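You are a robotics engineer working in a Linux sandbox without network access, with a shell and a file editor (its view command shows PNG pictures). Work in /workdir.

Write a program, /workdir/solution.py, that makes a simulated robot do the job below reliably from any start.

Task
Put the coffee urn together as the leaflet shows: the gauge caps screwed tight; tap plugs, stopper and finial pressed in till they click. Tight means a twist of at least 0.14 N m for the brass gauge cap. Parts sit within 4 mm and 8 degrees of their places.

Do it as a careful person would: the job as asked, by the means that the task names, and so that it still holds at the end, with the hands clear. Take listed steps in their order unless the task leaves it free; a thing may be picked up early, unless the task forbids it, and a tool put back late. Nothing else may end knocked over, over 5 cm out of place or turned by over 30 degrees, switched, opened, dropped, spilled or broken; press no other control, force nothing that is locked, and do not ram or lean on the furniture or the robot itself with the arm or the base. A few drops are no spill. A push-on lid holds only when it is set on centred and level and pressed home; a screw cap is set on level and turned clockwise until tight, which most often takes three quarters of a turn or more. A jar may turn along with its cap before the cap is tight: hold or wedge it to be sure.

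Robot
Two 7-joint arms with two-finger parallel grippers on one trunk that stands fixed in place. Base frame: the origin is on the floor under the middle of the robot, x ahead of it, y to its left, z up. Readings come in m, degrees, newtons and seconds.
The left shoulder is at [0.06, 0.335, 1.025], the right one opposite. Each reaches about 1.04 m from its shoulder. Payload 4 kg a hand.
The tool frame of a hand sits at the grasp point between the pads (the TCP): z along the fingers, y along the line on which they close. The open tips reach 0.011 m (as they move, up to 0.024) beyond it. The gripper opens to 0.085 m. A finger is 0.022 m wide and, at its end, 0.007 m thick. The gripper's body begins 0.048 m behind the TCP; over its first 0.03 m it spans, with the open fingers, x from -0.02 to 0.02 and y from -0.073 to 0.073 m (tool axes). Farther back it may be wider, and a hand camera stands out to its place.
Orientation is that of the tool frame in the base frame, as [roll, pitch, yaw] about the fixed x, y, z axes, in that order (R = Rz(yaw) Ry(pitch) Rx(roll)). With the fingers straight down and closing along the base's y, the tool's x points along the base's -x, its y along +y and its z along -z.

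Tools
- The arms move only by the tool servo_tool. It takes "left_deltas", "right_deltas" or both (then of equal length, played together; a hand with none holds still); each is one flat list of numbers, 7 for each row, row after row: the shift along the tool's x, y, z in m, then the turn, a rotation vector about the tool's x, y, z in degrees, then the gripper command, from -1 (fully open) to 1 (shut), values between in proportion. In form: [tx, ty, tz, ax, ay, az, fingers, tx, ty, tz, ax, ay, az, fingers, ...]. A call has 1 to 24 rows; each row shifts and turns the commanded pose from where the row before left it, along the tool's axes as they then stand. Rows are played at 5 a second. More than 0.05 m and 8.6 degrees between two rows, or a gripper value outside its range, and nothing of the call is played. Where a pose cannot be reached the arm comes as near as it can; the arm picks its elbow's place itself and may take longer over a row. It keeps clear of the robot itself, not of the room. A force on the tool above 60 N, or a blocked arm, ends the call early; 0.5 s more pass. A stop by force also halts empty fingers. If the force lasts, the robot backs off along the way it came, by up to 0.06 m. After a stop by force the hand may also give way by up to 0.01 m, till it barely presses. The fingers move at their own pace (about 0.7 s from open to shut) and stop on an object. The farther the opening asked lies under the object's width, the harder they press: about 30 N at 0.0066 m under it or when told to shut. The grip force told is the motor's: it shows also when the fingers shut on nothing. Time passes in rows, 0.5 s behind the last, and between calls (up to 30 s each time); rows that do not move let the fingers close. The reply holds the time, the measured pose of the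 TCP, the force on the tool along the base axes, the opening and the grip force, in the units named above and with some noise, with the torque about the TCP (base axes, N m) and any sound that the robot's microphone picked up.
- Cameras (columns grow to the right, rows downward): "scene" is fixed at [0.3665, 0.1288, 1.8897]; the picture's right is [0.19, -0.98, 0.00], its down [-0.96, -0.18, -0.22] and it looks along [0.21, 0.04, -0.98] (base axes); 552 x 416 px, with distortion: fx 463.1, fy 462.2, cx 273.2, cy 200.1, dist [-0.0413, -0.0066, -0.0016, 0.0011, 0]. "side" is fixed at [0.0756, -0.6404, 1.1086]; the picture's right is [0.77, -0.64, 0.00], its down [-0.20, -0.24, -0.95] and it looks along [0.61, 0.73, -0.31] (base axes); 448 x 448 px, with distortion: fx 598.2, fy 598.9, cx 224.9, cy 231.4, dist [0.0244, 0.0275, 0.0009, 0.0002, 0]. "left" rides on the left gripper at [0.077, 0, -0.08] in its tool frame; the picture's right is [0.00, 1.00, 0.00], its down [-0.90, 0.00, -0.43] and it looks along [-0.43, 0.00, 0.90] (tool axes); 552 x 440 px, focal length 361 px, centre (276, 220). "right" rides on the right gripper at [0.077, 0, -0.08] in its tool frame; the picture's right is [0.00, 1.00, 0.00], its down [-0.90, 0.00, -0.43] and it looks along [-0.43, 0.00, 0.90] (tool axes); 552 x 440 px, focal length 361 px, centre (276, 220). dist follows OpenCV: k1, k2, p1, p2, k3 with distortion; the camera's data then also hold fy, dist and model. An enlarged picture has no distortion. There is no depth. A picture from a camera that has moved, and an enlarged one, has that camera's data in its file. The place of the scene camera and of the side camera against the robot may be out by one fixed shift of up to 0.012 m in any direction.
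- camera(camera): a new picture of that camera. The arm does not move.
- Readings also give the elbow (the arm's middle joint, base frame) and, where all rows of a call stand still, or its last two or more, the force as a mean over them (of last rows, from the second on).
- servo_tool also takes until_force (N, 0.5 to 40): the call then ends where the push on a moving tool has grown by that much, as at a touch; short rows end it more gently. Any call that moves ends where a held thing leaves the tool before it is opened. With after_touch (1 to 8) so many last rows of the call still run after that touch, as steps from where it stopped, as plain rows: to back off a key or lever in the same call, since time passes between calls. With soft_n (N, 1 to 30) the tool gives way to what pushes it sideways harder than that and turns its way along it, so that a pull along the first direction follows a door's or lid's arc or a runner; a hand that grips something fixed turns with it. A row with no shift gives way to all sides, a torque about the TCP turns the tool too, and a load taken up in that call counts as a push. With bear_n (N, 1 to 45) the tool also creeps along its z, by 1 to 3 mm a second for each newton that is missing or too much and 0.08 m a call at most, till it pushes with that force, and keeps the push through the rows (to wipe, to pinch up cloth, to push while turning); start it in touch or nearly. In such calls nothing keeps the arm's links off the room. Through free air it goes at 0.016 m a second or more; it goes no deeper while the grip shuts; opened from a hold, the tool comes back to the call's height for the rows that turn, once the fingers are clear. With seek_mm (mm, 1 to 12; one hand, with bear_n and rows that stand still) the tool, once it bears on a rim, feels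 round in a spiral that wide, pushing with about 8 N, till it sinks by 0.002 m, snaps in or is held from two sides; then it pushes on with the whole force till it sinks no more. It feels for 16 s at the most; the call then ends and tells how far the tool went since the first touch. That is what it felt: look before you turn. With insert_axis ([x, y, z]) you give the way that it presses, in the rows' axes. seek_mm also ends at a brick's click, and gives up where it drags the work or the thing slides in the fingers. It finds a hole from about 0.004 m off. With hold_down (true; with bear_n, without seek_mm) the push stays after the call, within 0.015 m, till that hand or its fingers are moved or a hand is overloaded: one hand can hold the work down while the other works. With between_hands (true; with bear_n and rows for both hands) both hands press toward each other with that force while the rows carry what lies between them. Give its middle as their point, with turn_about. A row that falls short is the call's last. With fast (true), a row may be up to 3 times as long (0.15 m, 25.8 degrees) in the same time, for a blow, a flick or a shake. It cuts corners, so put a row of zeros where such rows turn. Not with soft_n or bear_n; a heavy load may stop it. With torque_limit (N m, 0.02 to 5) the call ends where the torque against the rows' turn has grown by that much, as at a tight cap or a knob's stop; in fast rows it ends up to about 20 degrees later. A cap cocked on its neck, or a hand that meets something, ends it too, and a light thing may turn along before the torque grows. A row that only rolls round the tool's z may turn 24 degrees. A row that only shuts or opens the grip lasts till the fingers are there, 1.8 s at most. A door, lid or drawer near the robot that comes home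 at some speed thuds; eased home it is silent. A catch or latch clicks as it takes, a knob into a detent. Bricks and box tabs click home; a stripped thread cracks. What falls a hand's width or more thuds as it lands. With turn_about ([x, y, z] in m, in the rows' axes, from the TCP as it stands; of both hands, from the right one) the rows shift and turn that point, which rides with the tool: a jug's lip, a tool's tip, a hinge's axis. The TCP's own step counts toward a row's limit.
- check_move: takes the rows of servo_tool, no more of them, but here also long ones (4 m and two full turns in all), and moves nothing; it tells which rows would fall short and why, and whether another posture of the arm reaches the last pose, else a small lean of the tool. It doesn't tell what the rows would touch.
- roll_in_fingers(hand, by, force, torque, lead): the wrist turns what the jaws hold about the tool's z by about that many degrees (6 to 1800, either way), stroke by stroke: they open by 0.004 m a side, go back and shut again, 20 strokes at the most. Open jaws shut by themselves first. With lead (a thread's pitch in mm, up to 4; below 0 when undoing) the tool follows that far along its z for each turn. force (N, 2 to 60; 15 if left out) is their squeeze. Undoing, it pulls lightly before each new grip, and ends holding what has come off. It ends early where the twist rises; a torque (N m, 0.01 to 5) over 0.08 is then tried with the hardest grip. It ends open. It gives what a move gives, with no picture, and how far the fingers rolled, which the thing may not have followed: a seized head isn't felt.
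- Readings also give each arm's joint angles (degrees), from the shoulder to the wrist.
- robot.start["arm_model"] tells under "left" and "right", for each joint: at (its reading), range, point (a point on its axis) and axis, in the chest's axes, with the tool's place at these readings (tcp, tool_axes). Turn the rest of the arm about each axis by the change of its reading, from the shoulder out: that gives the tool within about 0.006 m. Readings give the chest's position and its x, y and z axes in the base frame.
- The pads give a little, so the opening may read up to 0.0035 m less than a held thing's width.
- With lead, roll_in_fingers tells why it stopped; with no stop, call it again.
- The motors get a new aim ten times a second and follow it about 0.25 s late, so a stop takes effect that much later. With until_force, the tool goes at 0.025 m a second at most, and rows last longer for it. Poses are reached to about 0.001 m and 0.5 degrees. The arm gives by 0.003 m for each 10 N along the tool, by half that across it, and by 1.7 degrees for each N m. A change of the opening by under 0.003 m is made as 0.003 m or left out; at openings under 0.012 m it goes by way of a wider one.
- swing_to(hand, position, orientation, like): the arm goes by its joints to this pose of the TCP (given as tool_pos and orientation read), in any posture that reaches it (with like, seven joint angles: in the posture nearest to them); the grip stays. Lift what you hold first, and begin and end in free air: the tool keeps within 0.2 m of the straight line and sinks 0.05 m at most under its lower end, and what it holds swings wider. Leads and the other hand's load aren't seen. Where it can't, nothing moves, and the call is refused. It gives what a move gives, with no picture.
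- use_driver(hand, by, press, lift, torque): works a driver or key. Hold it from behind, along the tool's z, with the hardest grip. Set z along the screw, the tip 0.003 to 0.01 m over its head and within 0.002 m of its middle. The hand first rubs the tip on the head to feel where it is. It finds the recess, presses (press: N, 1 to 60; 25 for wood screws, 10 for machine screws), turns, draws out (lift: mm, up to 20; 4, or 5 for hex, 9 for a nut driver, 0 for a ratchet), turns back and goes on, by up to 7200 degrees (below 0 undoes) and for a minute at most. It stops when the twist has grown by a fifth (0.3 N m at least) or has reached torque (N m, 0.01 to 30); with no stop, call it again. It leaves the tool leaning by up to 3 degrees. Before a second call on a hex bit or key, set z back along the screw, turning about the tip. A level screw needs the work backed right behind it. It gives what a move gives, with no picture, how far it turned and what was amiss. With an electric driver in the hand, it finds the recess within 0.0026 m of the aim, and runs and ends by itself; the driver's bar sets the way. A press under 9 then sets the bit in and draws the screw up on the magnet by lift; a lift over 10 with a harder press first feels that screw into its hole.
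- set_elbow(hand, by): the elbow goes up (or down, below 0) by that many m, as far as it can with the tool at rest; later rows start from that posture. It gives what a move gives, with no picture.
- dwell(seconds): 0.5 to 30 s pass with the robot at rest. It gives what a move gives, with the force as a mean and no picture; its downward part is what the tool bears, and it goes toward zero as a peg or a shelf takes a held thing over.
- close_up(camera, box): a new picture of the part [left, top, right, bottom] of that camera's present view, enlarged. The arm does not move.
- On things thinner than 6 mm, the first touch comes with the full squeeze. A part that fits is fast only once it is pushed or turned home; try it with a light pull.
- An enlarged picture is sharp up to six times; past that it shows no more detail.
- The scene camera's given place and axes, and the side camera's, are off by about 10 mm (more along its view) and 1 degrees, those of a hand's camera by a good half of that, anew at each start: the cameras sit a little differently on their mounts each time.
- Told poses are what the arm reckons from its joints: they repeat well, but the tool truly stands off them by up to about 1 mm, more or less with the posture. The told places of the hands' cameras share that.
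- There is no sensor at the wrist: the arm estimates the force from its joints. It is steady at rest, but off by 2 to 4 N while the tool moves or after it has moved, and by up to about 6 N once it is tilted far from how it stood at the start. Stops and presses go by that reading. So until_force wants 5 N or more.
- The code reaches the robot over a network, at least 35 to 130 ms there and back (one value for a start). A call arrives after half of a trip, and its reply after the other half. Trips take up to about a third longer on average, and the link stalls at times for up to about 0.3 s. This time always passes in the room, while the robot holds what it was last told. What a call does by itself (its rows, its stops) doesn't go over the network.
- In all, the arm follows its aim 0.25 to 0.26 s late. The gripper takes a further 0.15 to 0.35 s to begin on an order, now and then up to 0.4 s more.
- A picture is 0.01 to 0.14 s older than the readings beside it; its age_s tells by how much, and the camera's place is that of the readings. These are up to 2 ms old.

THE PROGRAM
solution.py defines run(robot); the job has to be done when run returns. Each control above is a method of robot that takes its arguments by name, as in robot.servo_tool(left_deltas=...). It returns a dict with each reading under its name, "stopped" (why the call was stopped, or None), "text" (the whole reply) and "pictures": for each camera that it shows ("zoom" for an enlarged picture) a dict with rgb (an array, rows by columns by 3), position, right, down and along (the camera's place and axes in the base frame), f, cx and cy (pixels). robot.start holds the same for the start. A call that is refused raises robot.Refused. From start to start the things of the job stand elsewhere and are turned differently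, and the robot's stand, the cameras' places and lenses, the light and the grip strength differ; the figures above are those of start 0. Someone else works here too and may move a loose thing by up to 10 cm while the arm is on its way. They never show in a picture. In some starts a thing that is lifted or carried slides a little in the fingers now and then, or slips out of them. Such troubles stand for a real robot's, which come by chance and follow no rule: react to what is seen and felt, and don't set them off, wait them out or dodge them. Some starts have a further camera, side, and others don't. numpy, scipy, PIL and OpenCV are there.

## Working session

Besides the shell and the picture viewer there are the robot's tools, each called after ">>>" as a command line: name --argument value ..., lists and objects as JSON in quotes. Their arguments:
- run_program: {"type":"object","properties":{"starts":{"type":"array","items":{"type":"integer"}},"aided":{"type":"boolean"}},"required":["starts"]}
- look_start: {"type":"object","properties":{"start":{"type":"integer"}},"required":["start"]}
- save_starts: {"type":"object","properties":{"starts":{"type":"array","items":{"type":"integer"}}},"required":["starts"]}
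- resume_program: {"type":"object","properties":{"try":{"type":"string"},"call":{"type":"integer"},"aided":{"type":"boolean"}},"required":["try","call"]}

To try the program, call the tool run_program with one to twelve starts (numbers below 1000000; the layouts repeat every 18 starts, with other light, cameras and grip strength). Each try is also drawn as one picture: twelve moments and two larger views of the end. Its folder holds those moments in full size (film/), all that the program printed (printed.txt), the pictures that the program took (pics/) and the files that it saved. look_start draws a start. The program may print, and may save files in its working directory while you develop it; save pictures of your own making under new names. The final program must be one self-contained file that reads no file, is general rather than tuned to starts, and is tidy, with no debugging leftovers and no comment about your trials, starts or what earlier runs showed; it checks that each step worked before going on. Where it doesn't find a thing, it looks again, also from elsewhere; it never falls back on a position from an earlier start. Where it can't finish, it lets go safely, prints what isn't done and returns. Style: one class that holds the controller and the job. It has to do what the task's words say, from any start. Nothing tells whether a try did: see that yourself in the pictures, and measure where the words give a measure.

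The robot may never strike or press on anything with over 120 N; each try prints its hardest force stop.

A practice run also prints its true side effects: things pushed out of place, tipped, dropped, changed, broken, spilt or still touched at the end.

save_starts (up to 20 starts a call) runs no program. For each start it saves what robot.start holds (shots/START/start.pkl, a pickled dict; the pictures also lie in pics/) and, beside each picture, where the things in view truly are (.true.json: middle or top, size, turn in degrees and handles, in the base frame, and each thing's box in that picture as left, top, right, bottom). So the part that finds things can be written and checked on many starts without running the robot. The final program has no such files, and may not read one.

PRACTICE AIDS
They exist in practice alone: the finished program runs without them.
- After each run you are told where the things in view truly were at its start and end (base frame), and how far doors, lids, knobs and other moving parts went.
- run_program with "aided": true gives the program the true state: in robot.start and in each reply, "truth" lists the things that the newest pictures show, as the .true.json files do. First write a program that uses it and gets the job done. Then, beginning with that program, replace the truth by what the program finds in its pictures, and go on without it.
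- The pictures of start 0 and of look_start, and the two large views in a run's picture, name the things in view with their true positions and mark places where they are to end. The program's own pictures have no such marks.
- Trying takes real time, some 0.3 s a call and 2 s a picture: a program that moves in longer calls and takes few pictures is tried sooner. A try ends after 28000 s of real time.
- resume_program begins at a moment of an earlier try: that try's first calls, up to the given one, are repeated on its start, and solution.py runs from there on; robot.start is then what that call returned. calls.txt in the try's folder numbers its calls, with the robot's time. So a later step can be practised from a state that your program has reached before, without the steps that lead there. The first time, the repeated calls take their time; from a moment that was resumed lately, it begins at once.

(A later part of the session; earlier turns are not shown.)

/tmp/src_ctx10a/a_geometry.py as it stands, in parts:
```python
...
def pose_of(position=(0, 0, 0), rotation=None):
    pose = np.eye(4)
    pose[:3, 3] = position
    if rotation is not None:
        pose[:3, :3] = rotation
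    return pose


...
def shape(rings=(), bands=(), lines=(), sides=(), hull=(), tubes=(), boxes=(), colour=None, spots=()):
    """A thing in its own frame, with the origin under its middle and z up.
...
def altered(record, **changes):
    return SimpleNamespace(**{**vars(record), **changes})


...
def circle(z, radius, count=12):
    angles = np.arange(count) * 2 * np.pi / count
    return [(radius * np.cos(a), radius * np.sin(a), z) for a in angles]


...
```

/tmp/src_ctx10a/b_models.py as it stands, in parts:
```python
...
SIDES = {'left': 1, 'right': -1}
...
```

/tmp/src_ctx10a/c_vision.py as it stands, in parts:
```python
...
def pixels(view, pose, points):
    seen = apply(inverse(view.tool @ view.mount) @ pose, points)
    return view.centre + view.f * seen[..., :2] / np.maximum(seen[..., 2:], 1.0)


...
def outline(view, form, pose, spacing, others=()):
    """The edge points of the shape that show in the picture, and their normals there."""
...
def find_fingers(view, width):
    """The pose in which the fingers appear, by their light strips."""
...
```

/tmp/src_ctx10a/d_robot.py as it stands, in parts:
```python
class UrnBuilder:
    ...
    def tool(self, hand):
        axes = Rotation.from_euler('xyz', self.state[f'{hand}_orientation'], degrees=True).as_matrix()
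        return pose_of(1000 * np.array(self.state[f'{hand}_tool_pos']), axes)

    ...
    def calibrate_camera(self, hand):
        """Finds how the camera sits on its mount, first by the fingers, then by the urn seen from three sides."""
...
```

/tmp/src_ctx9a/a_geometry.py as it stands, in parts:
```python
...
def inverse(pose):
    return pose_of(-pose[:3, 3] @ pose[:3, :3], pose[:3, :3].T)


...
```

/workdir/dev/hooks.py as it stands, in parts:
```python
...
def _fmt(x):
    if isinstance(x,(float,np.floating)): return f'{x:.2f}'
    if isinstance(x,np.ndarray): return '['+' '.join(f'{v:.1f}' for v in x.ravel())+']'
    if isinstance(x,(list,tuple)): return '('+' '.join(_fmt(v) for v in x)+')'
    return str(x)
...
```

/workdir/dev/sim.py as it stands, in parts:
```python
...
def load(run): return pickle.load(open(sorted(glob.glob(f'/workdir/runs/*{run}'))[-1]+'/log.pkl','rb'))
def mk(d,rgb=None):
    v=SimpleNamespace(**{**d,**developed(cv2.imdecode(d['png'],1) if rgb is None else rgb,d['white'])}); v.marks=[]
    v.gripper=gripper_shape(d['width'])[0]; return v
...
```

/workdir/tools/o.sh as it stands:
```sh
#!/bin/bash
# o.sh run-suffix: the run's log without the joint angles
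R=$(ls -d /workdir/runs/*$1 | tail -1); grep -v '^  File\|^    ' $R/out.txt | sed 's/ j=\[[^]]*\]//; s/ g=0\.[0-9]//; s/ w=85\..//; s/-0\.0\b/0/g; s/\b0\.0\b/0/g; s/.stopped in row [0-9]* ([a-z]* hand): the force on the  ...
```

```bash
cd /workdir; tools/o.sh 056_start129 | cut -c1-170 | head -110; tools/o.sh 056_start131 | awk '/pick pot/{f=1} /pick lid/{f=0} f' | cut -c1-190
```

```text
#1 t=1 r [423.1 -179.7 1120.0] e[-1.0 -0.3 0][0 -0.1 0.1] F[0.2 0.2 -2.4] 
#2 t=10 rswing [469.9 -270.0 1119.8] e[-0.1 0 -0.2][-0.3 -0.1 0] F[-0.1 1.7 -1.0] 
#3 t=11 l [424.1 178.4 1119.9] e[0.2 0.2 -0.1][0 -0.1 0] F[1.0 -1.8 0.7] 
#4 t=18 lswing [470.0 409.7 1120.2] e[0 -0.3 0.2][0 0 0] F[1.6 -1.0 1.0] 
#6 t=21 l [593.9 110.2 1112.0] e[0 0 0][0 0.1 0.1] F[0.3 0.5 0.4]  p0
   urn [715.5 110.0 720.2] 0.65
#9 t=29 l [650.4 169.9 1015.7] e[-0.1 0.9 -0.1][-0.2 -0.1 0] F[-0.7 -1.0 1.3]  p1
#12 t=32 l [592.7 136.7 1007.0] e[0 0 -0.3][0.1 0.1 -0.3] F[-0.5 -0.1 0.4]  p2
#15 t=34 l [607.1 75.5 1012.8] e[0.1 0.1 0.4][0 0 0.3] F[1.3 1.6 0.3]  p3
   calibrated left (0.63 0.66 0.64) 0.17 [716.9 109.5 719.9] -0.08
   calibrated left (0.63 0.66 0.64) 0.17 [717.0 109.5 719.9] -0.09
#18 t=41 l [575.1 383.4 1091.4] e[1.2 -0.5 0.5][0.1 -0.2 -0.1] F[0.8 -0.3 0.2]  p4 p5
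   confirm grid [645.7 299.5 719.2] 0.87 0.87 () | true-est [-0.7 0.5 0.8] tilt 0 p6
   confirm basket [747.2 465.4 719.7] 0.71 0.64 () | true-est [-1.2 -0.4 -0.2] tilt 0 p7
   confirm pot [767.0 282.4 719.7] 0.47 0.49 () | true-est [0 0.6 0.3] tilt 0 p8
   confirm spreader [554.7 451.1 720.1] 0.74 0.43 () | true-est [-0.7 -1.1 -0.1] tilt 0 p9
   confirm tray [550.7 284.3 719.5] 0.42 0.34 () | true-est [2.3 -3.3 0.5] tilt 0 p10
   confirm stopper [888.8 365.1 719.9] 0.28 0.08 () | true-est [-364.8 -576.1 0.1] tilt 0 p11
   confirm seal [608.6 720.7 719.9] 0.31 0.15 () | true-est [-48.6 -772.7 -0.4] tilt 0
#27 t=62 rswing [469.9 -269.9 1119.9] e[-0.1 0.1 -0.1][-0.3 -0.1 0.1] F[0.1 1.4 -1.6] 
#29 t=66 r [593.7 110.3 1115.2] e[0.9 0.1 2.5][0.2 0 -0.1] F[2.4 1.0 -1.1]  p12
#32 t=71 r [670.9 51.8 1043.5] e[-0.7 -0.3 -0.5][0.1 -0.2 0] F[0.5 0.8 1.5]  p13
#35 t=73 r [606.6 60.4 1035.7] e[0.5 0.2 0][0.2 0.1 0.4] F[1.2 2.4 -0.2]  p14
#38 t=75 r [601.3 122.1 1040.5] e[-0.2 0.5 -0.3][0 0 -0.3] F[0.5 0.2 1.4]  p15
   calibrated right (0.67 0.68 0.68) 1.60 [717.8 108.6 722.2] -1.78
   calibrated right (0.67 0.68 0.68) 0.94 [717.7 108.3 722.1] -2.25
#41 t=83 r [579.0 -165.7 1121.4] e[0.1 0.2 1.2][-0.1 0 0] F[0 -0.5 0.3]  p16 p17
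   confirm lid [851.4 -139.8 723.1] 0.39 0.41 () | true-est [-4.4 6.8 -3.1] tilt 0 p18
   confirm tray [560.7 -4.6 722.3] 0.25 0.14 () | true-est [-7.7 285.6 -2.3] tilt 0 p19
   confirm rack [656.1 -120.2 722.3] 0.64 0.58 ()  p20
   confirm blue plug [655.5 -142.7 729.4] 0.57 0.61 () | true-est [-3.5 -1.3 -2.4] tilt 0 p21
   confirm red plug [653.6 -198.9 729.3] 0.49 0.40 () | true-est [-0.6 -1.1 -2.3] tilt 0 p22
   confirm glass [657.5 -46.2 727.3] 0.23 0.43 () | true-est [-6.5 -0.8 -2.3] tilt 0 p23
   confirm glass [656.1 -93.4 727.3] 0.19 0.36 () | true-est [-4.1 -0.6 -2.3] tilt 0 p24
   confirm stopper [524.9 -204.6 722.1] 0.78 0.55 () | true-est [-0.9 -6.4 -2.1] tilt 0 p25
   confirm cap [535.5 -154.3 722.0] 0.81 0.54 (0.22) | true-est [-2.5 -5.7 -2.0] tilt 0 p26
   confirm cap [650.6 -274.9 722.0] 0.74 0.56 (0.36) | true-est [2.4 -1.1 -2.0] tilt 0 p27
   confirm finial [718.5 -87.0 722.1] 0.68 0.75 (0.50) | true-est [-6.5 1.0 -2.6] tilt 0 p28
   confirm seal [524.6 -74.7 722.0] 0.40 0.79 () | true-est [-5.6 -6.3 -2.5] tilt 0 p29
   confirm seal [566.6 -46.9 722.1] 0.38 0.78 () | true-est [-6.6 -5.1 -2.6] tilt 0
#57 t=100 r [731.2 -151.1 1091.3] e[0.2 -0.2 -1.1][0 0.4 0] F[1.2 1.2 -1.0]  p30
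#60 t=112 r [598.9 109.4 1130.1] e[0 0.3 -0.1][-0.2 -0.2 0] F[1.0 -1.0 -1.2]  p31 p32
   gone grid 0.20 p33
   gone basket 0.00 p34
   gone pot 0.00 p35
   gone spreader 0.00 p36
   gone lid 0.00 p37
   gone rack 0.00 p38
   gone blue plug 0.02 p39
   gone red plug 0.02 p40
   gone glass 0.01 p41
   gone glass 0.01 p42
   gone finial 0.01 p43
   gone seal 0.02 p44
   gone seal -0.00 p45
   confirm grid [655.4 304.8 722.5] 0.88 0.54 () | true-est [-10.4 -4.8 -2.5] tilt 0 p46
   confirm grid [654.7 286.8 722.2] 0.60 0.40 () | true-est [-9.7 13.2 -2.2] tilt 0 p47
   confirm grid [760.0 514.1 722.2] 0.40 0.22 () | true-est [-115.0 -214.1 -2.2] tilt 0 p48
   confirm grid [763.7 527.8 722.1] 0.40 0.19 () | true-est [-118.7 -227.8 -2.1] tilt 0 p49
   confirm basket [765.4 467.8 722.3] 0.64 0.44 () | true-est [-19.4 -2.8 -2.8] tilt 0 p50
   confirm basket [762.9 464.0 722.1] 0.40 0.27 () | true-est [-16.9 1.0 -2.6] tilt 0 p51
   confirm pot [777.6 281.0 722.1] 0.50 0.39 () | true-est [-10.6 2.0 -2.1] tilt 0 p52
   confirm pot [782.3 283.9 722.5] 0.34 0.23 () | true-est [-15.3 -0.9 -2.5] tilt 0 p53
   confirm lid [765.6 460.4 722.2] 0.31 0.15 () | true-est [81.4 -593.4 -2.2] tilt 0 p54
   confirm spreader [792.8 487.1 722.2] 0.32 0.17 () | true-est [-238.8 -37.1 -2.2] tilt 0 p55
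   confirm spreader [569.7 458.5 722.6] 0.69 0.48 () | true-est [-15.7 -8.5 -2.6] tilt 0 p56
   confirm tray [586.6 285.6 722.2] 0.37 0.26 () | true-est [-33.6 -4.6 -2.2] tilt 0 p57
   confirm tray [852.4 454.2 722.2] 0.35 0.20 () | true-est [-299.4 -173.2 -2.2] tilt 0 p58
   confirm rack [645.6 -119.8 721.7] 0.66 0.65 ()  p59
   confirm blue plug [645.0 -140.7 728.6] 0.47 0.45 () | true-est [7.0 -3.3 -1.6] tilt 0 p60
   confirm red plug [643.1 -197.2 728.7] 0.42 0.56 () | true-est [9.9 -2.8 -1.7] tilt 0 p61
   confirm glass [645.7 -91.4 726.7] 0.33 0.44 () | true-est [6.3 -2.6 -1.7] tilt 0
Traceback (most recent call last):
AttributeError: 'types.SimpleNamespace' object has no attribute 'tone'

Stopped: 'types.SimpleNamespace' object has no attribute 'tone'. Not done: tray, grid, blue plug, red plug, glass, glass, seal, seal, cap, cap, stopper, pot, basket, spre
#92 t=140 l [575.5 383.2 1119.8] e[0.5 0 -0.2][0 0 -0.1] F[0.9 -0.1 0.2] 
#93 t=141 lswing [469.7 410.6 1119.7] e[-0.3 0.6 -0.3][-0.1 0 0] F[1.7 -1.4 0.8] 
#94 t=145 rswing [470.3 -270.4 1121.0] e[0.3 -0.4 1.0][0 0 -0.1] F[1.3 2.6 0] 
spent {'servo_tool': (15, 13), 'swing_to': (5, 7), 'check_move': (12, 7), 'camera': (12, 6), 'close_up': (50, 36)} 202 cpu 85
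   pick pot left 4.32 22 0.00 150.00
#384 t=756 l [760.6 353.7 891.0] e[0.3 -0.4 -0.3][-0.1 -0.2 -0.2] F[-1.0 0.2 0.4] w=22.0  p115
   before [-0.1 0.1 0.1] 0.66 | true-est [0.2 0 0] tilt 0
#386 t=757 l [759.7 354.0 876.5] e[-0.5 -0.2 0][0 0.2 0.4] F[-1.8 -1.1 1.8] w=22.0 
#387 t=759 l [760.2 354.2 851.8] e[0 0 0.3][0 0.2 -0.1] F[0.4 0.8 4.1] w=22.0 
#388 t=760 l [760.3 354.4 852.0]  F[0.4 1.2 4.0] w=5.2 g=30.9 
#389 t=762 l [759.8 355.6 890.9] e[-0.4 1.4 -0.6][-0.4 -0.3 -0.2] F[0.6 -1.8 -2.7] w=5.2 g=31.3  p116
   grip 0.61 | true-est [-0.5 0.2 1.5] tilt 1
   place 2.41 -15.00
#392 t=767 l [723.1 161.7 1069.9] e[0.9 -0.9 -0.4][-0.1 0.2 0] F[-1.0 -0.8 -1.4] w=5.2 g=31.1  p117
   grip 0.63 | true-est [0 -0.3 1.2] tilt 2
#394 t=769 l [718.0 163.3 1053.4] e[-1.2 -0.2 0.5][0.3 0 0.1] F[-1.4 -1.4 -2.7] w=5.2 g=31.5  p118
   grip 0.61 | true-est [0.1 -0.1 1.1] tilt 0
#396 t=771 l [720.1 164.2 1050.0] e[1.0 0.7 -0.9][0 0.1 0.1] F[-3.4 0.4 -1.1] w=5.2 g=30.5 
#397 t=772 l [718.9 162.7 1039.7] e[-0.2 -0.8 0.8][0 -0.2 -0.3] F[-1.3 0.1 0.6] w=5.2 g=31.4 
#398 t=776 l [720.5 162.7 962.8] e[1.4 -0.8 2.9][0 -0.1 0.1] F[2.0 -1.5 0.9] w=5.2 g=31.0 
#399 t=778 l [720.8 162.5 943.4] e[1.7 -1.0 2.0][-0.3 -0.1 0.1] F[3.6 -5.4 1.0] w=5.2 g=30.5 
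   height 0.46 | true-est [1.1 -0.5 1.6] tilt 1
#400 t=779 l [720.8 162.5 943.4] e[1.7 -1.0 0][-0.3 -0.1 0.2] F[3.9 -4.7 -0.4] w=5.2 g=30.3 
#401 t=781 l [720.8 162.5 943.8]  F[-0.2 -0.1 1.1] w=22.0 
#402 t=783 l [719.1 164.2 986.5] e[-1.7 1.7 0.7][0 0 0] F[-1.1 -0.1 1.6] w=22.0  p119
#404 t=785 l [612.7 191.3 1000.9] e[0.2 -0.1 -0.6][0 0 0] F[-1.6 -0.4 1.9] w=22.0  p120
   seated pot [0.1 -0.4 -0.6] 0.65 0.64 | true-est [1.5 0 0.9] tilt 0 at [0 1.0 150.0] z [90.0 210.0] yaw -100.0
#407 t=788 l [571.2 390.4 1110.1] e[0.3 -0.2 1.0][0.2 0.2 -0.1] F[-1.1 0.9 1.1] w=84.7  p121
   pick basket left 1.03 20.50 15.00 150.00
#410 t=792 l [698.0 531.4 835.8] e[0.3 0.3 0.1][0 0.1 0.1] F[-2.4 -0.4 1.0] w=20.3  p122
   before [0 0.1 0.1] 0.78 | true-est [0.3 0.1 0.1] tilt 0
#412 t=793 l [698.1 530.8 821.0] e[0.5 -0.4 0.2][0 -0.1 0] F[-1.1 -0.1 0.6] w=20.3 
#413 t=795 l [697.8 531.4 795.9] e[0.2 0.2 0.1][0 -0.1 0] F[-0.5 1.1 1.8] w=20.3 
#414 t=796 l [697.6 531.4 795.6]  F[-1.3 1.2 1.6] w=4.9 g=30.1 
#415 t=798 l [697.4 531.2 836.0] e[-0.2 0 0.2][-0.3 -0.1 0] F[-0.6 -0.6 0.4] w=4.9 g=30.5  p123
   grip 0.64 | true-est [0.1 0.1 0.2] tilt 2
   place 1.88 -15.00
#418 t=805 l [721.5 155.2 1027.8] e[-0.1 -0.4 -0.8][0 -0.2 -0.1] F[-0.3 0.5 1.7] w=4.9 g=30.4  p124
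   grip 0.67 | true-est [-0.3 0.6 0.4] tilt 1
#420 t=807 l [719.8 155.7 1012.4] e[0 -0.3 0.8][-0.1 0.3 0] F[-1.0 1.0 1.3] w=4.9 g=30.3  p125
   grip 0.68 | true-est [0.5 0.1 -0.2] tilt 0
#422 t=809 l [719.8 155.8 1009.0] e[0 -0.1 -0.5][0.3 -0.1 -0.1] F[-2.8 1.4 -0.7] w=4.9 g=30.2 
#423 t=810 l [719.9 156.3 997.4] e[0.1 0.4 -0.1][-0.1 0 0.5] F[-2.0 0.5 -0.9] w=4.9 g=30.5 
#424 t=812 l [719.9 155.3 977.6] e[0.1 -0.6 0.1][0 0 -0.1] F[-1.4 0.1 3.0] w=4.9 g=30.0 
#425 t=814 l [719.4 156.0 960.7] e[-0.4 0.1 1.7][0 0 -0.1] F[-1.4 2.0 3.5] w=4.9 g=30.3 
   height 0.19 | true-est [0.7 -0.3 0.6] tilt 0
#426 t=815 l [719.2 156.6 958.6]  F[-2.0 -0.8 2.3] w=20.9 
#427 t=817 l [719.8 156.2 1001.8] e[0.6 -0.4 1.2][0 0 0] F[-1.6 0.9 1.5] w=20.9  p126
#429 t=819 l [612.8 184.1 1016.5] e[-0.5 0.4 -0.3][0 0 0] F[-1.5 1.2 1.3] w=20.9  p127
   seated basket [-1.6 1.3 0] 0.77 0.74 | true-est [1.1 -0.3 -0.2] tilt 0 at [-1.0 2.0 195.0] z [165.0 226.0] yaw -146.0
#432 t=822 l [571.9 391.3 1109.4] e[1.0 0.7 0.3][0.1 -0.1 -0.2] F[-2.4 0.6 1.4]  p128
   pick spreader left 7.71 31 15.00 160.00
#435 t=826 l [559.0 444.8 797.3] e[-0.6 -0.9 -0.3][0 0.1 0.1] F[-2.9 -0.1 1.3] w=30.7  p129
   before [1.0 -2.9 -1.0] 0.58 | true-est [0.5 0.4 -1.1] tilt 0
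#437 t=827 l [560.0 442.2 781.6] e[-0.7 -0.6 0][0 0.1 0.1] F[-3.0 1.0 1.8] w=30.7 
#438 t=829 l [561.8 443.3 756.6] e[1.1 0.5 0][0 0.1 0.1] F[-0.6 0.5 3.4] w=30.7 
#439 t=830 l [561.7 443.2 756.7]  F[-0.5 0.2 3.5] w=18.0 g=32.5 
#440 t=832 l [559.8 442.8 796.5] e[-0.9 0 -0.1][0 0.1 0.1] F[-0.6 1.0 1.5] w=18.0 g=32.6  p130
   grip 0.64 | true-est [0.3 0.7 -0.1] tilt 0
   place 5.23 0.00
#443 t=838 l [712.1 111.9 1005.2] e[-1.9 -0.5 0.1][-0.2 -0.1 -0.1] F[-2.6 -0.5 -1.6] w=18.0 g=32.7  p131
   grip 0.71 | true-est [0.1 -0.4 -0.7] tilt 1
   base basket [0 0.3 0.1] -14.26 0.71
#445 t=840 l [712.1 113.5 987.9] e[-0.5 0.3 0.8][0.2 0.1 -0.1] F[-1.4 0.3 2.5] w=18.0 g=33.3  p132
   grip 0.77 | true-est [0.5 0.1 -1.5] tilt 0
   base basket [-0.2 -0.2 0.2] -14.26 0.63
#447 t=842 l [713.4 112.4 985.0] e[1.0 -0.6 -0.3][0.2 0.1 -0.1] F[-1.6 1.1 2.6] w=18.0 g=32.8 
#448 t=844 l [712.5 113.1 973.4] e[0.1 0.1 0.1][-0.3 -0.3 0] F[1.0 0.6 3.2] w=18.0 g=33.3 
#449 t=844 l [712.5 112.9 975.0] e[0.1 -0.1 -0.3][0.2 0.1 -0.1] F[-1.5 0.6 2.6] w=18.0 g=32.6 
#450 t=846 l [712.9 113.1 959.7] e[0.5 0.1 2.9][-0.2 -0.1 -0.2] F[-0.8 -2.1 3.3] w=18.0 g=32.4 
   height 1.40 | true-est [-0.4 -0.3 -1.4] tilt 0
#451 t=847 l [711.8 113.2 959.9] e[-0.6 0.2 0.2][-0.2 0.1 0] F[-0.9 -1.7 2.0] w=18.0 g=32.6 
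#452 t=848 l [712.0 113.2 959.8]  F[-0.6 -1.7 1.4] w=24.4 
#453 t=850 l [712.3 113.3 1002.1] e[0.3 0.1 0.3][0 0 0] F[-2.6 0.9 1.1] w=24.4  p133
#455 t=853 l [605.5 140.2 1016.6] e[-0.2 -0.1 -0.5][0 0 0] F[-1.8 -0.7 0.2] w=24.4  p134
   seated spreader [-1.5 0.7 0] 0.51 0.74 | true-est [0.4 0.1 0.1] tilt 0 at [-3.0 3.0 216.0] z [203.0 229.0] yaw -103.0
#457 t=855 l [605.7 140.6 1119.9] e[0.2 0.4 -0.1][0 0 0] F[-0.6 1.9 0.8] w=24.4 
#458 t=858 lswing [469.9 410.4 1120.4] e[-0.1 0.4 0.4][-0.1 0 -0.1] F[-2.9 -0.1 2.1] w=24.4 
#460 t=860 r [565.7 -166.3 1098.0] e[-0.4 -0.6 -0.6][-0.2 0 -0.2] F[0.5 -3.0 -1.2]  p135
```

```bash
cd /workdir; cat dev/sim.py | head -60; grep -h "calibrated" runs/0[45]*/out.txt | awk '{print $6}' | sort -n | awk '{a[NR]=$1} END{print NR, a[int(NR/2)], a[int(NR*.9)], a[int(NR*.97)], a[NR-3], a[NR-2], a[NR-1], a[NR]}'; python3 tools/pv.py 056_start129 12:16 c=2 s=1.2
```

```text
"""Offline replay of the fallen-part search on logged overview pictures."""
import pickle,glob,sys,time
exec(''.join(open(f).read() for f in sorted(glob.glob('/workdir/src/[a-e]_*.py')))+open('/workdir/dev/hooks.py').read())
def load(run): return pickle.load(open(sorted(glob.glob(f'/workdir/runs/*{run}'))[-1]+'/log.pkl','rb'))
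def mk(d,rgb=None):
    v=SimpleNamespace(**{**d,**developed(cv2.imdecode(d['png'],1) if rgb is None else rgb,d['white'])}); v.marks=[]
    v.gripper=gripper_shape(d['width'])[0]; return v
class Sim(UrnBuilder):
    def __init__(s,ds,kind):
        s.ds=[]
        for d in ds:
            if d['f']<400 and d['width']>80 and d['tool'][2,3]>1030 and all(np.linalg.norm(d['tool'][:3,3]-e['tool'][:3,3])>20 for e in s.ds): s.ds.append(d)
        d=s.ds[0]; s.things=[t for t in d['things'] if t.kind!=kind or t.seated]; s.table=d['table']; s.held=None; s.truth=s.ds[-1]['truth']; s.fallen={kind}; s.awkward=[]; s.last_seen={}; s.closes=[]
        s.mounts={d['hand']:d['mount'] for d in s.ds}
    def viewpoints(s,hand): return [d['tool'] for d in s.ds if d['hand']==hand]
    def look_from(s,hand,pose): s.cur=[d for d in s.ds if d['tool'] is pose][0]; s.truth=s.cur['truth']; return mk(s.cur)
    def look(s,hand,box):
        d=s.cur; k=552/(box[2]-box[0]); M=np.array([[k,0,(-box[0]+.5)*k-.5],[0,k,(-box[1]+.5)*k-.5]])
        v=mk({**d,'f':d['f']*k,'centre':(d['centre']-box[:2])*k},cv2.warpAffine(cv2.imdecode(d['png'],1),M,(552,440),flags=cv2.INTER_CUBIC)); s.closes.append(v); return v
def show(views,name='/workdir/v/a.png',c=4,sc=.6):
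    ims=[]
    for v in views:
        im=cv2.resize(v.rgb[...,::-1],None,fx=sc,fy=sc,interpolation=cv2.INTER_AREA)
        for k,p,q,px in v.marks[-1:]:
            for u in px*sc-.5: cv2.circle(im,(int(u[0]*16),int(u[1]*16)),10,(255,0,255),-1,cv2.LINE_AA,4)
            cv2.putText(im,f'{k} {q:.2f}',(2,12),0,.4,(0,255,255))
        ims.append(im)
    ims+=[ims[0]*0]*(-len(ims)%c); cv2.imwrite(name,np.vstack([np.hstack(ims[i:i+c]) for i in range(0,len(ims),c)]))
152 0.15 0.30 0.65 0.70 0.76 0.94 1.60
```

View /workdir/v/a.png

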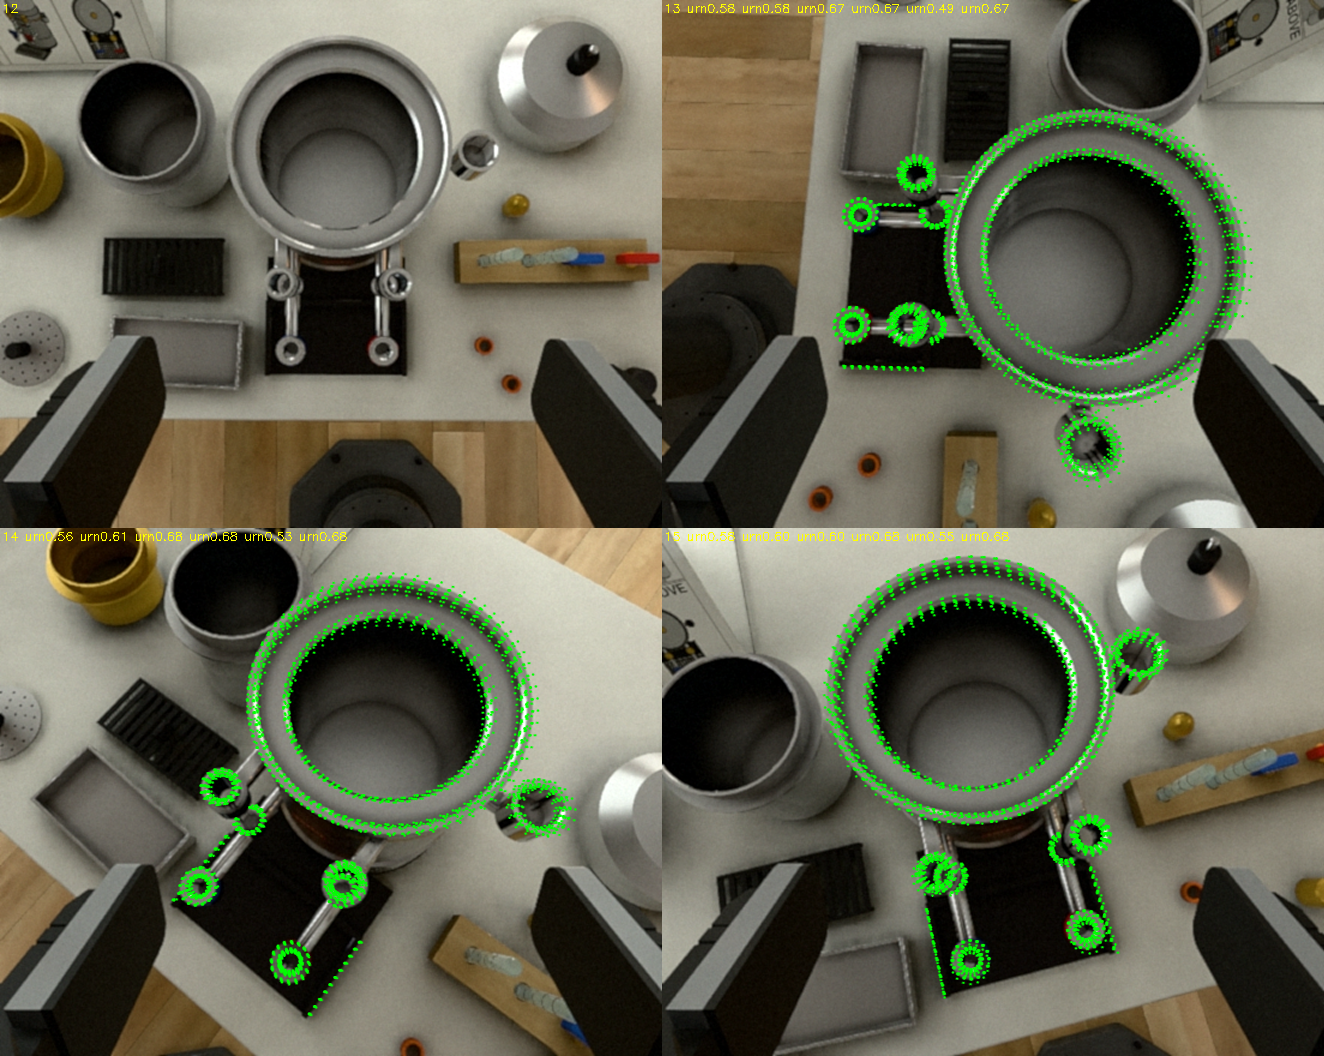

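```bash
cd /workdir; cat > dev/ff1.py <<'E'
exec(open('/workdir/dev/sim.py').read())
L=load('056_start129')
told=pose_of((77,0,-80),np.array([[0,1,0],[-0.90,0,-0.43],[-0.43,0,0.90]]).T); u,_,vt=np.linalg.svd(told[:3,:3]); told[:3,:3]=u@vt
ims=[]
for i in (12,13,14,15):
    v=mk(L[i])
    for name,m in (('told',told),('final',L[i]['mount'])):
        v.mount=m
        p=find_fingers(v,L[i]['width']); d=inverse(v.tool)@p
        mm=inverse(p)@v.tool@m; dd=inverse(told)@mm
        print(i,name,L[i]['width'],_fmt(dd[:3,3]),_fmt(Rotation.from_matrix(dd[:3,:3]).as_rotvec(degrees=True)))
        if name=='told':
            im=cv2.resize(v.rgb[240:,:,::-1],None,fx=1.7,fy=1.7,interpolation=cv2.INTER_CUBIC)
            px=pixels(v,p,outline(altered(v,gripper=shape()),v.gripper,p,1)[0])
            for u in (px-(0,240))*1.7-.5: cv2.circle(im,(int(u[0]*16),int(u[1]*16)),10,(255,0,255),-1,cv2.LINE_AA,4)
            ims.append(im)
cv2.imwrite('v/a.png',np.vstack([np.hstack(ims[:2]),np.hstack(ims[2:])]))
E
python3 dev/ff1.py
```

```text
12 told 85.3 [-3.1 6.3 16.6] [-0.2 -0.2 0.5]
12 final 85.3 [-2.2 6.8 15.2] [-0.2 -0.4 1.1]
13 told 85.3 [-2.3 6.6 15.5] [-0.3 0.1 1.7]
13 final 85.3 [-1.8 6.4 15.6] [-0.4 -0.2 1.7]
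14 told 85.3 [-1.9 6.8 15.6] [0.0 -0.2 1.6]
14 final 85.3 [0.6 7.6 13.5] [-0.1 -0.2 3.9]
15 told 85.3 [-2.6 6.3 16.0] [-0.4 0.0 1.2]
15 final 85.3 [-1.0 6.7 14.9] [-0.4 -0.1 2.6]
```

View /workdir/v/a.png

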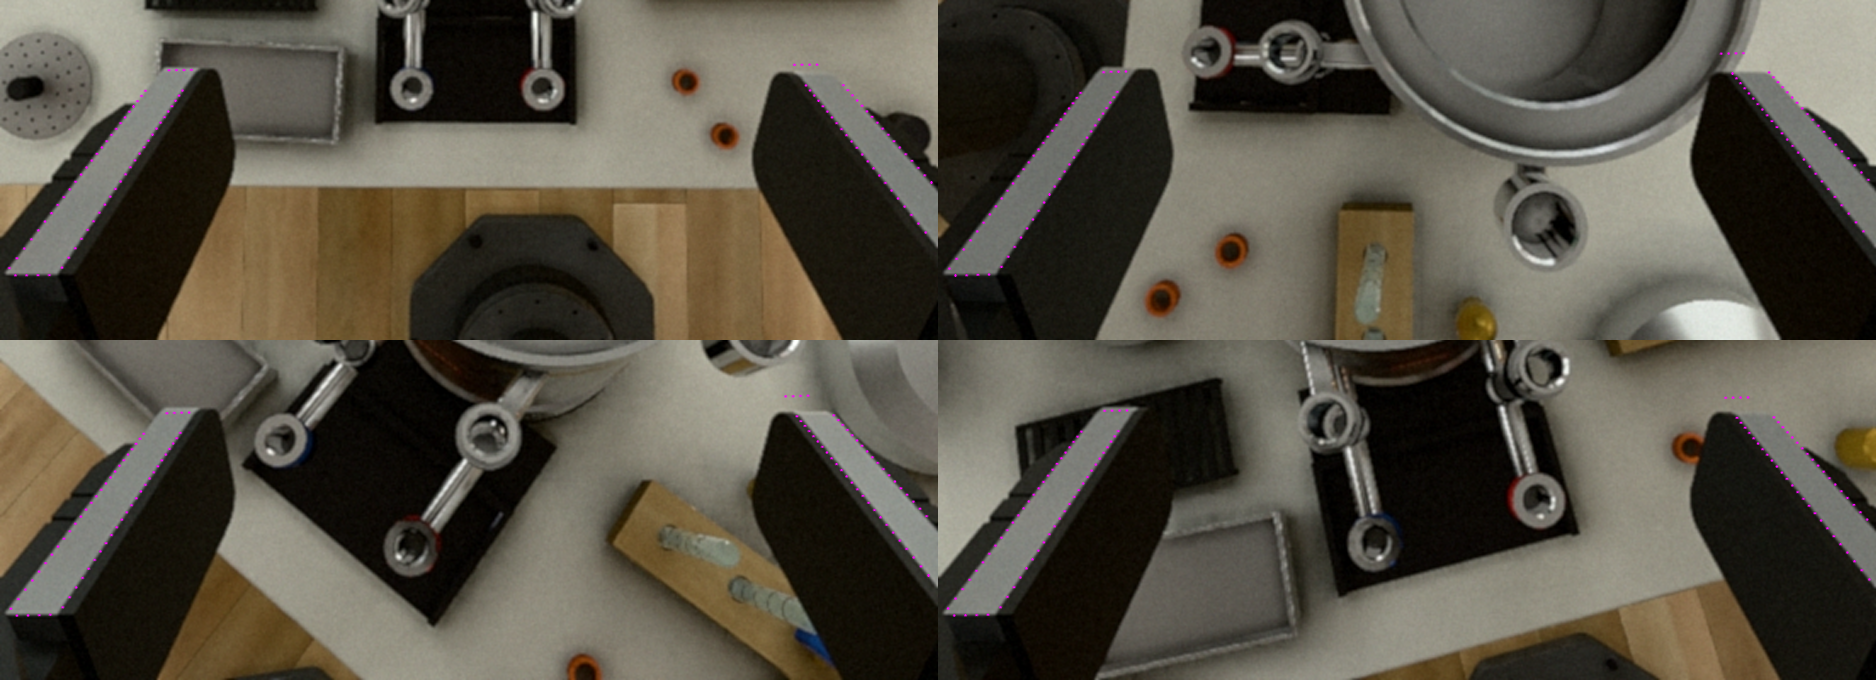

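```bash
cd /workdir; cat > dev/ff2.py <<'E'
"""Offline replay of the calibration on logged runs."""
exec(open('/workdir/dev/sim.py').read())
import multiprocessing, io
told=pose_of((77,0,-80),np.array([[0,1,0],[-0.90,0,-0.43],[-0.43,0,0.90]]).T); u,_,vt=np.linalg.svd(told[:3,:3]); told[:3,:3]=u@vt
class Cal(UrnBuilder):
    def __init__(s,L):
        s.L=L; s.things=[]; s.table=720; s.held=None; s.truth=None; s.mounts={'left':told,'right':told}; s.out=[]
    def width(s,hand): return s.cur['width']
    def nxt(s,hand):
        s.cur=s.q.pop(0); v=mk(s.cur); v.mount=s.mounts[hand]; return v
    def overview(s,hand,n=0): return s.nxt(hand)
    def view_of_urn(s,hand,a,t): return s.nxt(hand)
    def note(s,*a):
        if a[0]=='calibrated': s.out.append(a)
def one(d):
    L=pickle.load(open(d+'/log.pkl','rb')); c=Cal(L); res=[]
    for hand in SIDES:
        c.q=[v for v in L if v['hand']==hand][:4]
        try: c.calibrate_camera(hand)
        except RuntimeError as e: res.append('RAISE')
        except IndexError: return d+' short'
        dd=inverse(told)@c.mounts[hand]; o=c.out[-1]
        res.append(f"{hand[0]} e{c.out[-2][3]:.2f} {o[3]:.2f} urn{_fmt(o[4]-(717.2,109.6,720))} yaw{o[5]:5.2f} m{_fmt(dd[:3,3])}{_fmt(Rotation.from_matrix(dd[:3,:3]).as_rotvec(degrees=True))}")
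    return d[-9:]+' '+' | '.join(res)
if __name__=='__main__':
    seen={}
    for d in sorted(glob.glob('/workdir/runs/0[3-9]*')):
        if glob.glob(d+'/log.pkl'): seen[d.split('start')[1]]=d
    ds=[d for k,d in seen.items() if len(sys.argv)<2 or k in sys.argv[1:]]
    with multiprocessing.Pool(2) as p:
        for r in p.imap(one,ds): print(r,flush=True)
E
export OMP_NUM_THREADS=1 OPENBLAS_NUM_THREADS=1; time python3 dev/ff2.py > /tmp/cal_old.txt; cat /tmp/cal_old.txt
```

```text
46_start3 l e0.19 0.19 urn[-0.4 0.5 -0.3] yaw-0.08 m[-2.1 0.3 0.7][-0.2 -0.0 0.4] | r e0.13 0.13 urn[-0.3 0.5 0.2] yaw-0.01 m[-4.1 -1.4 0.7][0.6 -0.2 -0.1]
32_start5 l e0.14 0.14 urn[-0.7 -0.0 -0.5] yaw-0.08 m[0.6 -1.2 7.7][-0.1 0.0 -0.1] | r e0.46 0.46 urn[0.5 -0.3 0.5] yaw 0.05 m[4.1 1.3 -3.0][0.9 0.1 -0.0]
32_start6 l e0.46 0.37 urn[-0.1 -0.4 -0.3] yaw-0.39 m[-2.0 -6.1 6.5][-0.6 0.3 0.7] | r e0.22 0.22 urn[0.7 -0.8 0.1] yaw-0.08 m[-5.2 1.3 9.5][0.1 0.4 -0.2]
35_start7 l e0.12 0.11 urn[0.1 0.0 -0.1] yaw 0.01 m[6.6 4.0 -2.9][-0.1 0.4 0.6] | r e0.21 0.21 urn[0.1 0.6 0.1] yaw-0.02 m[2.4 7.1 3.8][0.4 -0.1 -0.2]
32_start9 l e0.25 0.25 urn[0.0 0.1 -0.3] yaw-0.01 m[-2.9 5.4 -5.4][-0.1 0.1 0.7] | r e0.10 0.11 urn[-0.1 -0.1 -0.7] yaw-0.05 m[3.3 1.4 -6.7][0.5 0.3 0.0]
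5_start10 l e0.10 0.10 urn[-0.4 0.0 0.2] yaw-0.04 m[0.2 -4.3 -3.3][-0.2 0.3 0.3] | r e0.22 0.22 urn[-1.5 -0.0 -0.9] yaw 0.10 m[4.5 -4.4 -2.5][0.1 -0.1 -0.3]
34_start4 l e0.15 0.14 urn[0.1 -0.2 0.1] yaw-0.00 m[0.2 2.4 -13.7][0.2 0.1 0.3] | r e0.15 0.15 urn[-0.1 0.1 -0.2] yaw 0.05 m[-3.9 2.2 -13.6][0.1 -0.2 -0.3]
/workdir/runs/038_start8 short
5_start11 l e0.20 0.19 urn[-1.7 -0.4 -0.8] yaw 0.01 m[1.3 1.1 2.2][-1.0 -0.2 0.4] | r e0.11 0.12 urn[0.1 -0.1 -0.1] yaw 0.01 m[1.9 -3.5 -2.4][-1.1 -0.4 0.5]
/workdir/runs/038_start12 short
5_start13 l e0.13 0.12 urn[0.9 -0.7 1.1] yaw-0.04 m[-1.1 -0.6 6.5][0.7 0.0 -0.4] | r e0.74 0.30 urn[-0.8 0.1 -0.9] yaw 0.01 m[-2.2 3.1 13.8][-0.0 -0.4 0.3]
5_start14 l e0.13 0.10 urn[-0.3 0.4 -0.1] yaw-0.00 m[-7.4 -1.6 -2.1][0.0 0.6 0.1] | r e0.17 0.16 urn[-0.0 0.4 -0.1] yaw-0.07 m[1.1 6.2 -7.9][0.2 -0.1 -0.2]
8_start15 l e0.20 0.20 urn[-0.6 -0.6 -0.7] yaw 0.06 m[0.7 -2.4 -1.9][0.2 -0.4 -0.1] | r e0.59 0.54 urn[-0.5 -0.8 -0.4] yaw-0.31 m[0.5 -3.6 11.4][0.1 -0.0 0.3]
47_start0 l e0.16 0.16 urn[-1.3 -0.6 -0.4] yaw-0.24 m[-4.5 -5.3 2.4][-0.0 -0.7 -0.5] | r e0.19 0.19 urn[-0.3 0.7 0.2] yaw 0.05 m[-2.5 -2.3 0.6][-0.2 0.6 0.1]
46_start1 l e0.53 0.26 urn[0.0 0.1 -0.7] yaw-0.74 m[1.8 -7.6 0.9][-0.0 -0.4 0.8] | r e0.09 0.08 urn[-0.3 -0.0 -0.3] yaw-0.07 m[-2.6 0.6 5.5][-0.1 0.0 -0.1]
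46_start2 l e0.21 0.21 urn[-0.8 0.3 -0.5] yaw 0.09 m[-7.7 -2.5 1.7][0.5 -0.3 0.4] | r e0.09 0.10 urn[-0.8 0.5 -0.5] yaw-0.02 m[2.9 -3.9 -5.9][-0.3 0.2 0.3]
8_start16 l e0.14 0.14 urn[0.2 -0.3 0.1] yaw-0.04 m[2.2 -2.3 -2.8][0.2 0.2 -0.2] | r e0.25 0.25 urn[-1.0 -0.1 -0.7] yaw 0.00 m[-3.2 -0.3 0.7][-0.5 -0.4 0.5]
7_start17 l e0.18 0.18 urn[0.4 -0.6 0.3] yaw-0.09 m[-1.4 0.5 1.2][0.8 0.1 0.2] | r e0.13 0.13 urn[0.3 0.5 0.4] yaw-0.02 m[6.2 3.6 0.6][0.4 -0.5 0.2]
_start112 l e0.15 0.15 urn[0.5 0.3 -0.1] yaw 0.01 m[2.1 1.9 3.7][-0.2 -0.3 0.5] | r e0.09 0.09 urn[-0.7 0.8 0.0] yaw 0.04 m[-1.7 3.8 -1.4][0.4 -0.1 -0.0]
_start113 l e0.10 0.09 urn[0.0 0.3 -0.0] yaw-0.02 m[-3.9 5.6 0.3][0.4 0.4 0.1] | r e0.17 0.14 urn[-0.4 0.1 0.3] yaw-0.05 m[2.9 -0.7 5.6][0.1 -0.5 -0.1]
_start114 l e0.11 0.11 urn[0.4 -0.4 0.3] yaw-0.07 m[3.4 7.2 -7.2][0.3 -0.0 -0.0] | r e0.19 0.19 urn[0.3 -0.0 0.5] yaw-0.10 m[-2.0 -1.4 -2.0][-1.1 0.1 -0.6]
_start115 l e0.09 0.10 urn[-0.2 -0.4 -0.2] yaw-0.06 m[-1.7 -4.2 -1.2][0.0 0.4 -0.1] | r e0.20 0.21 urn[0.2 0.3 -0.1] yaw-0.01 m[0.5 0.7 4.1][0.3 0.3 -0.4]
_start116 l e0.08 0.08 urn[0.2 0.1 0.2] yaw-0.07 m[-1.6 -0.8 -1.9][-0.0 -0.2 0.2] | r e0.18 0.17 urn[-0.6 0.2 0.0] yaw 0.05 m[3.2 2.0 -1.3][0.4 -0.5 0.1]
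_start117 l e0.11 0.11 urn[-0.1 -0.2 -0.0] yaw-0.02 m[0.6 -1.5 4.9][0.6 -0.1 -0.3] | r e0.14 0.14 urn[0.2 0.1 0.1] yaw-0.12 m[3.3 5.9 1.7][-0.4 -0.3 0.5]
_start118 l e0.16 0.15 urn[-0.3 0.6 -0.8] yaw-0.06 m[-2.3 5.6 -8.3][-0.6 0.0 0.6] | r e0.08 0.08 urn[-0.4 -0.1 -0.2] yaw 0.02 m[5.0 -3.0 9.0][-0.2 -0.6 -0.3]
_start119 l e0.11 0.11 urn[0.6 0.5 0.5] yaw 0.06 m[2.2 0.7 -1.0][-0.1 0.1 0.4] | r e0.12 0.12 urn[-0.5 0.2 -0.2] yaw 0.03 m[-1.9 2.2 1.8][-0.4 -0.4 0.1]
_start120 l e0.13 0.12 urn[-0.5 0.5 -0.4] yaw-0.07 m[-3.3 3.0 4.5][0.1 0.4 -0.5] | r e0.20 0.20 urn[-0.2 0.5 0.2] yaw-0.04 m[1.9 4.0 -9.5][0.6 0.8 -0.3]
_start121 l e0.09 0.08 urn[0.2 0.3 0.1] yaw-0.01 m[-0.6 4.1 0.1][0.6 0.0 0.1] | r e0.53 0.53 urn[-0.1 -0.8 -0.5] yaw-0.44 m[1.9 -5.5 6.9][0.2 0.3 0.6]
_start122 l e0.26 0.67 urn[-0.3 -1.5 -0.3] yaw-0.28 m[-4.5 -4.8 9.2][-0.2 -0.4 0.3] | r e0.58 0.59 urn[0.6 -1.3 -0.8] yaw-0.35 m[-0.2 -2.8 10.8][-0.3 0.3 0.5]
_start123 l e0.22 0.24 urn[0.3 -0.2 -0.6] yaw-0.68 m[1.4 -3.8 10.6][-0.3 -0.6 0.6] | r e0.15 0.14 urn[-0.7 -0.3 0.1] yaw 0.05 m[-3.2 -5.0 -1.0][0.3 -0.1 -0.1]
_start124 l e0.25 0.25 urn[0.1 0.4 -0.1] yaw-0.02 m[-1.4 -5.2 0.9][0.3 -0.5 0.2] | r e0.16 0.15 urn[-0.4 0.1 0.3] yaw 0.00 m[1.7 -0.5 -12.9][-0.5 -0.6 -0.0]
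_start125 l e0.17 0.19 urn[-1.4 0.4 -1.2] yaw-0.10 m[-3.1 -1.7 -9.0][0.2 -0.1 -0.2] | r e0.14 0.14 urn[0.2 -0.6 0.0] yaw-0.04 m[2.6 -1.8 1.4][-0.6 0.3 0.1]
_start127 l e0.14 0.13 urn[0.4 0.7 -0.5] yaw 0.07 m[1.6 6.9 0.9][-0.5 -0.3 -0.4] | r e0.20 0.20 urn[0.4 -0.1 0.4] yaw-0.05 m[-0.3 7.1 -13.0][-0.0 0.0 0.0]
_start128 l e0.27 0.26 urn[-1.1 1.0 -2.1] yaw-0.14 m[1.8 -0.3 -10.9][-0.5 0.3 -0.2] | r e0.12 0.12 urn[-1.0 0.8 -0.3] yaw 0.02 m[-10.0 -0.3 -5.9][-0.5 0.6 0.5]
_start129 l e0.17 0.17 urn[-0.3 -0.1 -0.1] yaw-0.09 m[-1.1 -0.3 -11.2][0.4 0.2 0.0] | RAISE | r e1.82 1.65 urn[0.7 -1.0 1.6] yaw-1.60 m[-1.9 6.5 16.0][-0.2 -0.4 1.2]
_start130 l e0.14 0.14 urn[0.4 -0.1 -0.1] yaw-0.12 m[-0.9 0.2 5.3][-0.1 0.2 0.6] | r e0.16 0.17 urn[0.6 0.0 -0.1] yaw-0.01 m[-0.4 2.0 7.1][-0.4 -0.2 -0.1]
_start131 l e0.13 0.11 urn[-0.6 0.3 -0.4] yaw-0.07 m[5.6 -2.0 5.5][-0.1 -0.2 -0.5] | r e0.12 0.12 urn[-0.6 2.3 1.6] yaw 0.15 m[-0.7 -7.6 -4.6][-0.7 -0.4 0.5]
_start132 l e0.11 0.12 urn[-0.3 0.7 -0.6] yaw-0.15 m[1.0 0.1 -2.9][0.5 -0.6 -0.2] | r e0.70 0.17 urn[0.0 0.3 0.4] yaw-0.03 m[2.5 -5.9 1.9][-0.3 0.4 0.4]
_start133 l e0.19 0.18 urn[0.0 0.1 1.0] yaw-0.01 m[-4.6 3.1 -2.2][-0.1 -0.4 -0.0] | r e0.17 0.17 urn[0.2 -0.1 0.5] yaw-0.14 m[1.7 2.8 -4.7][-0.4 0.0 -0.2]
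real	4m34.702s
user	8m44.982s
sys	0m8.062s
```

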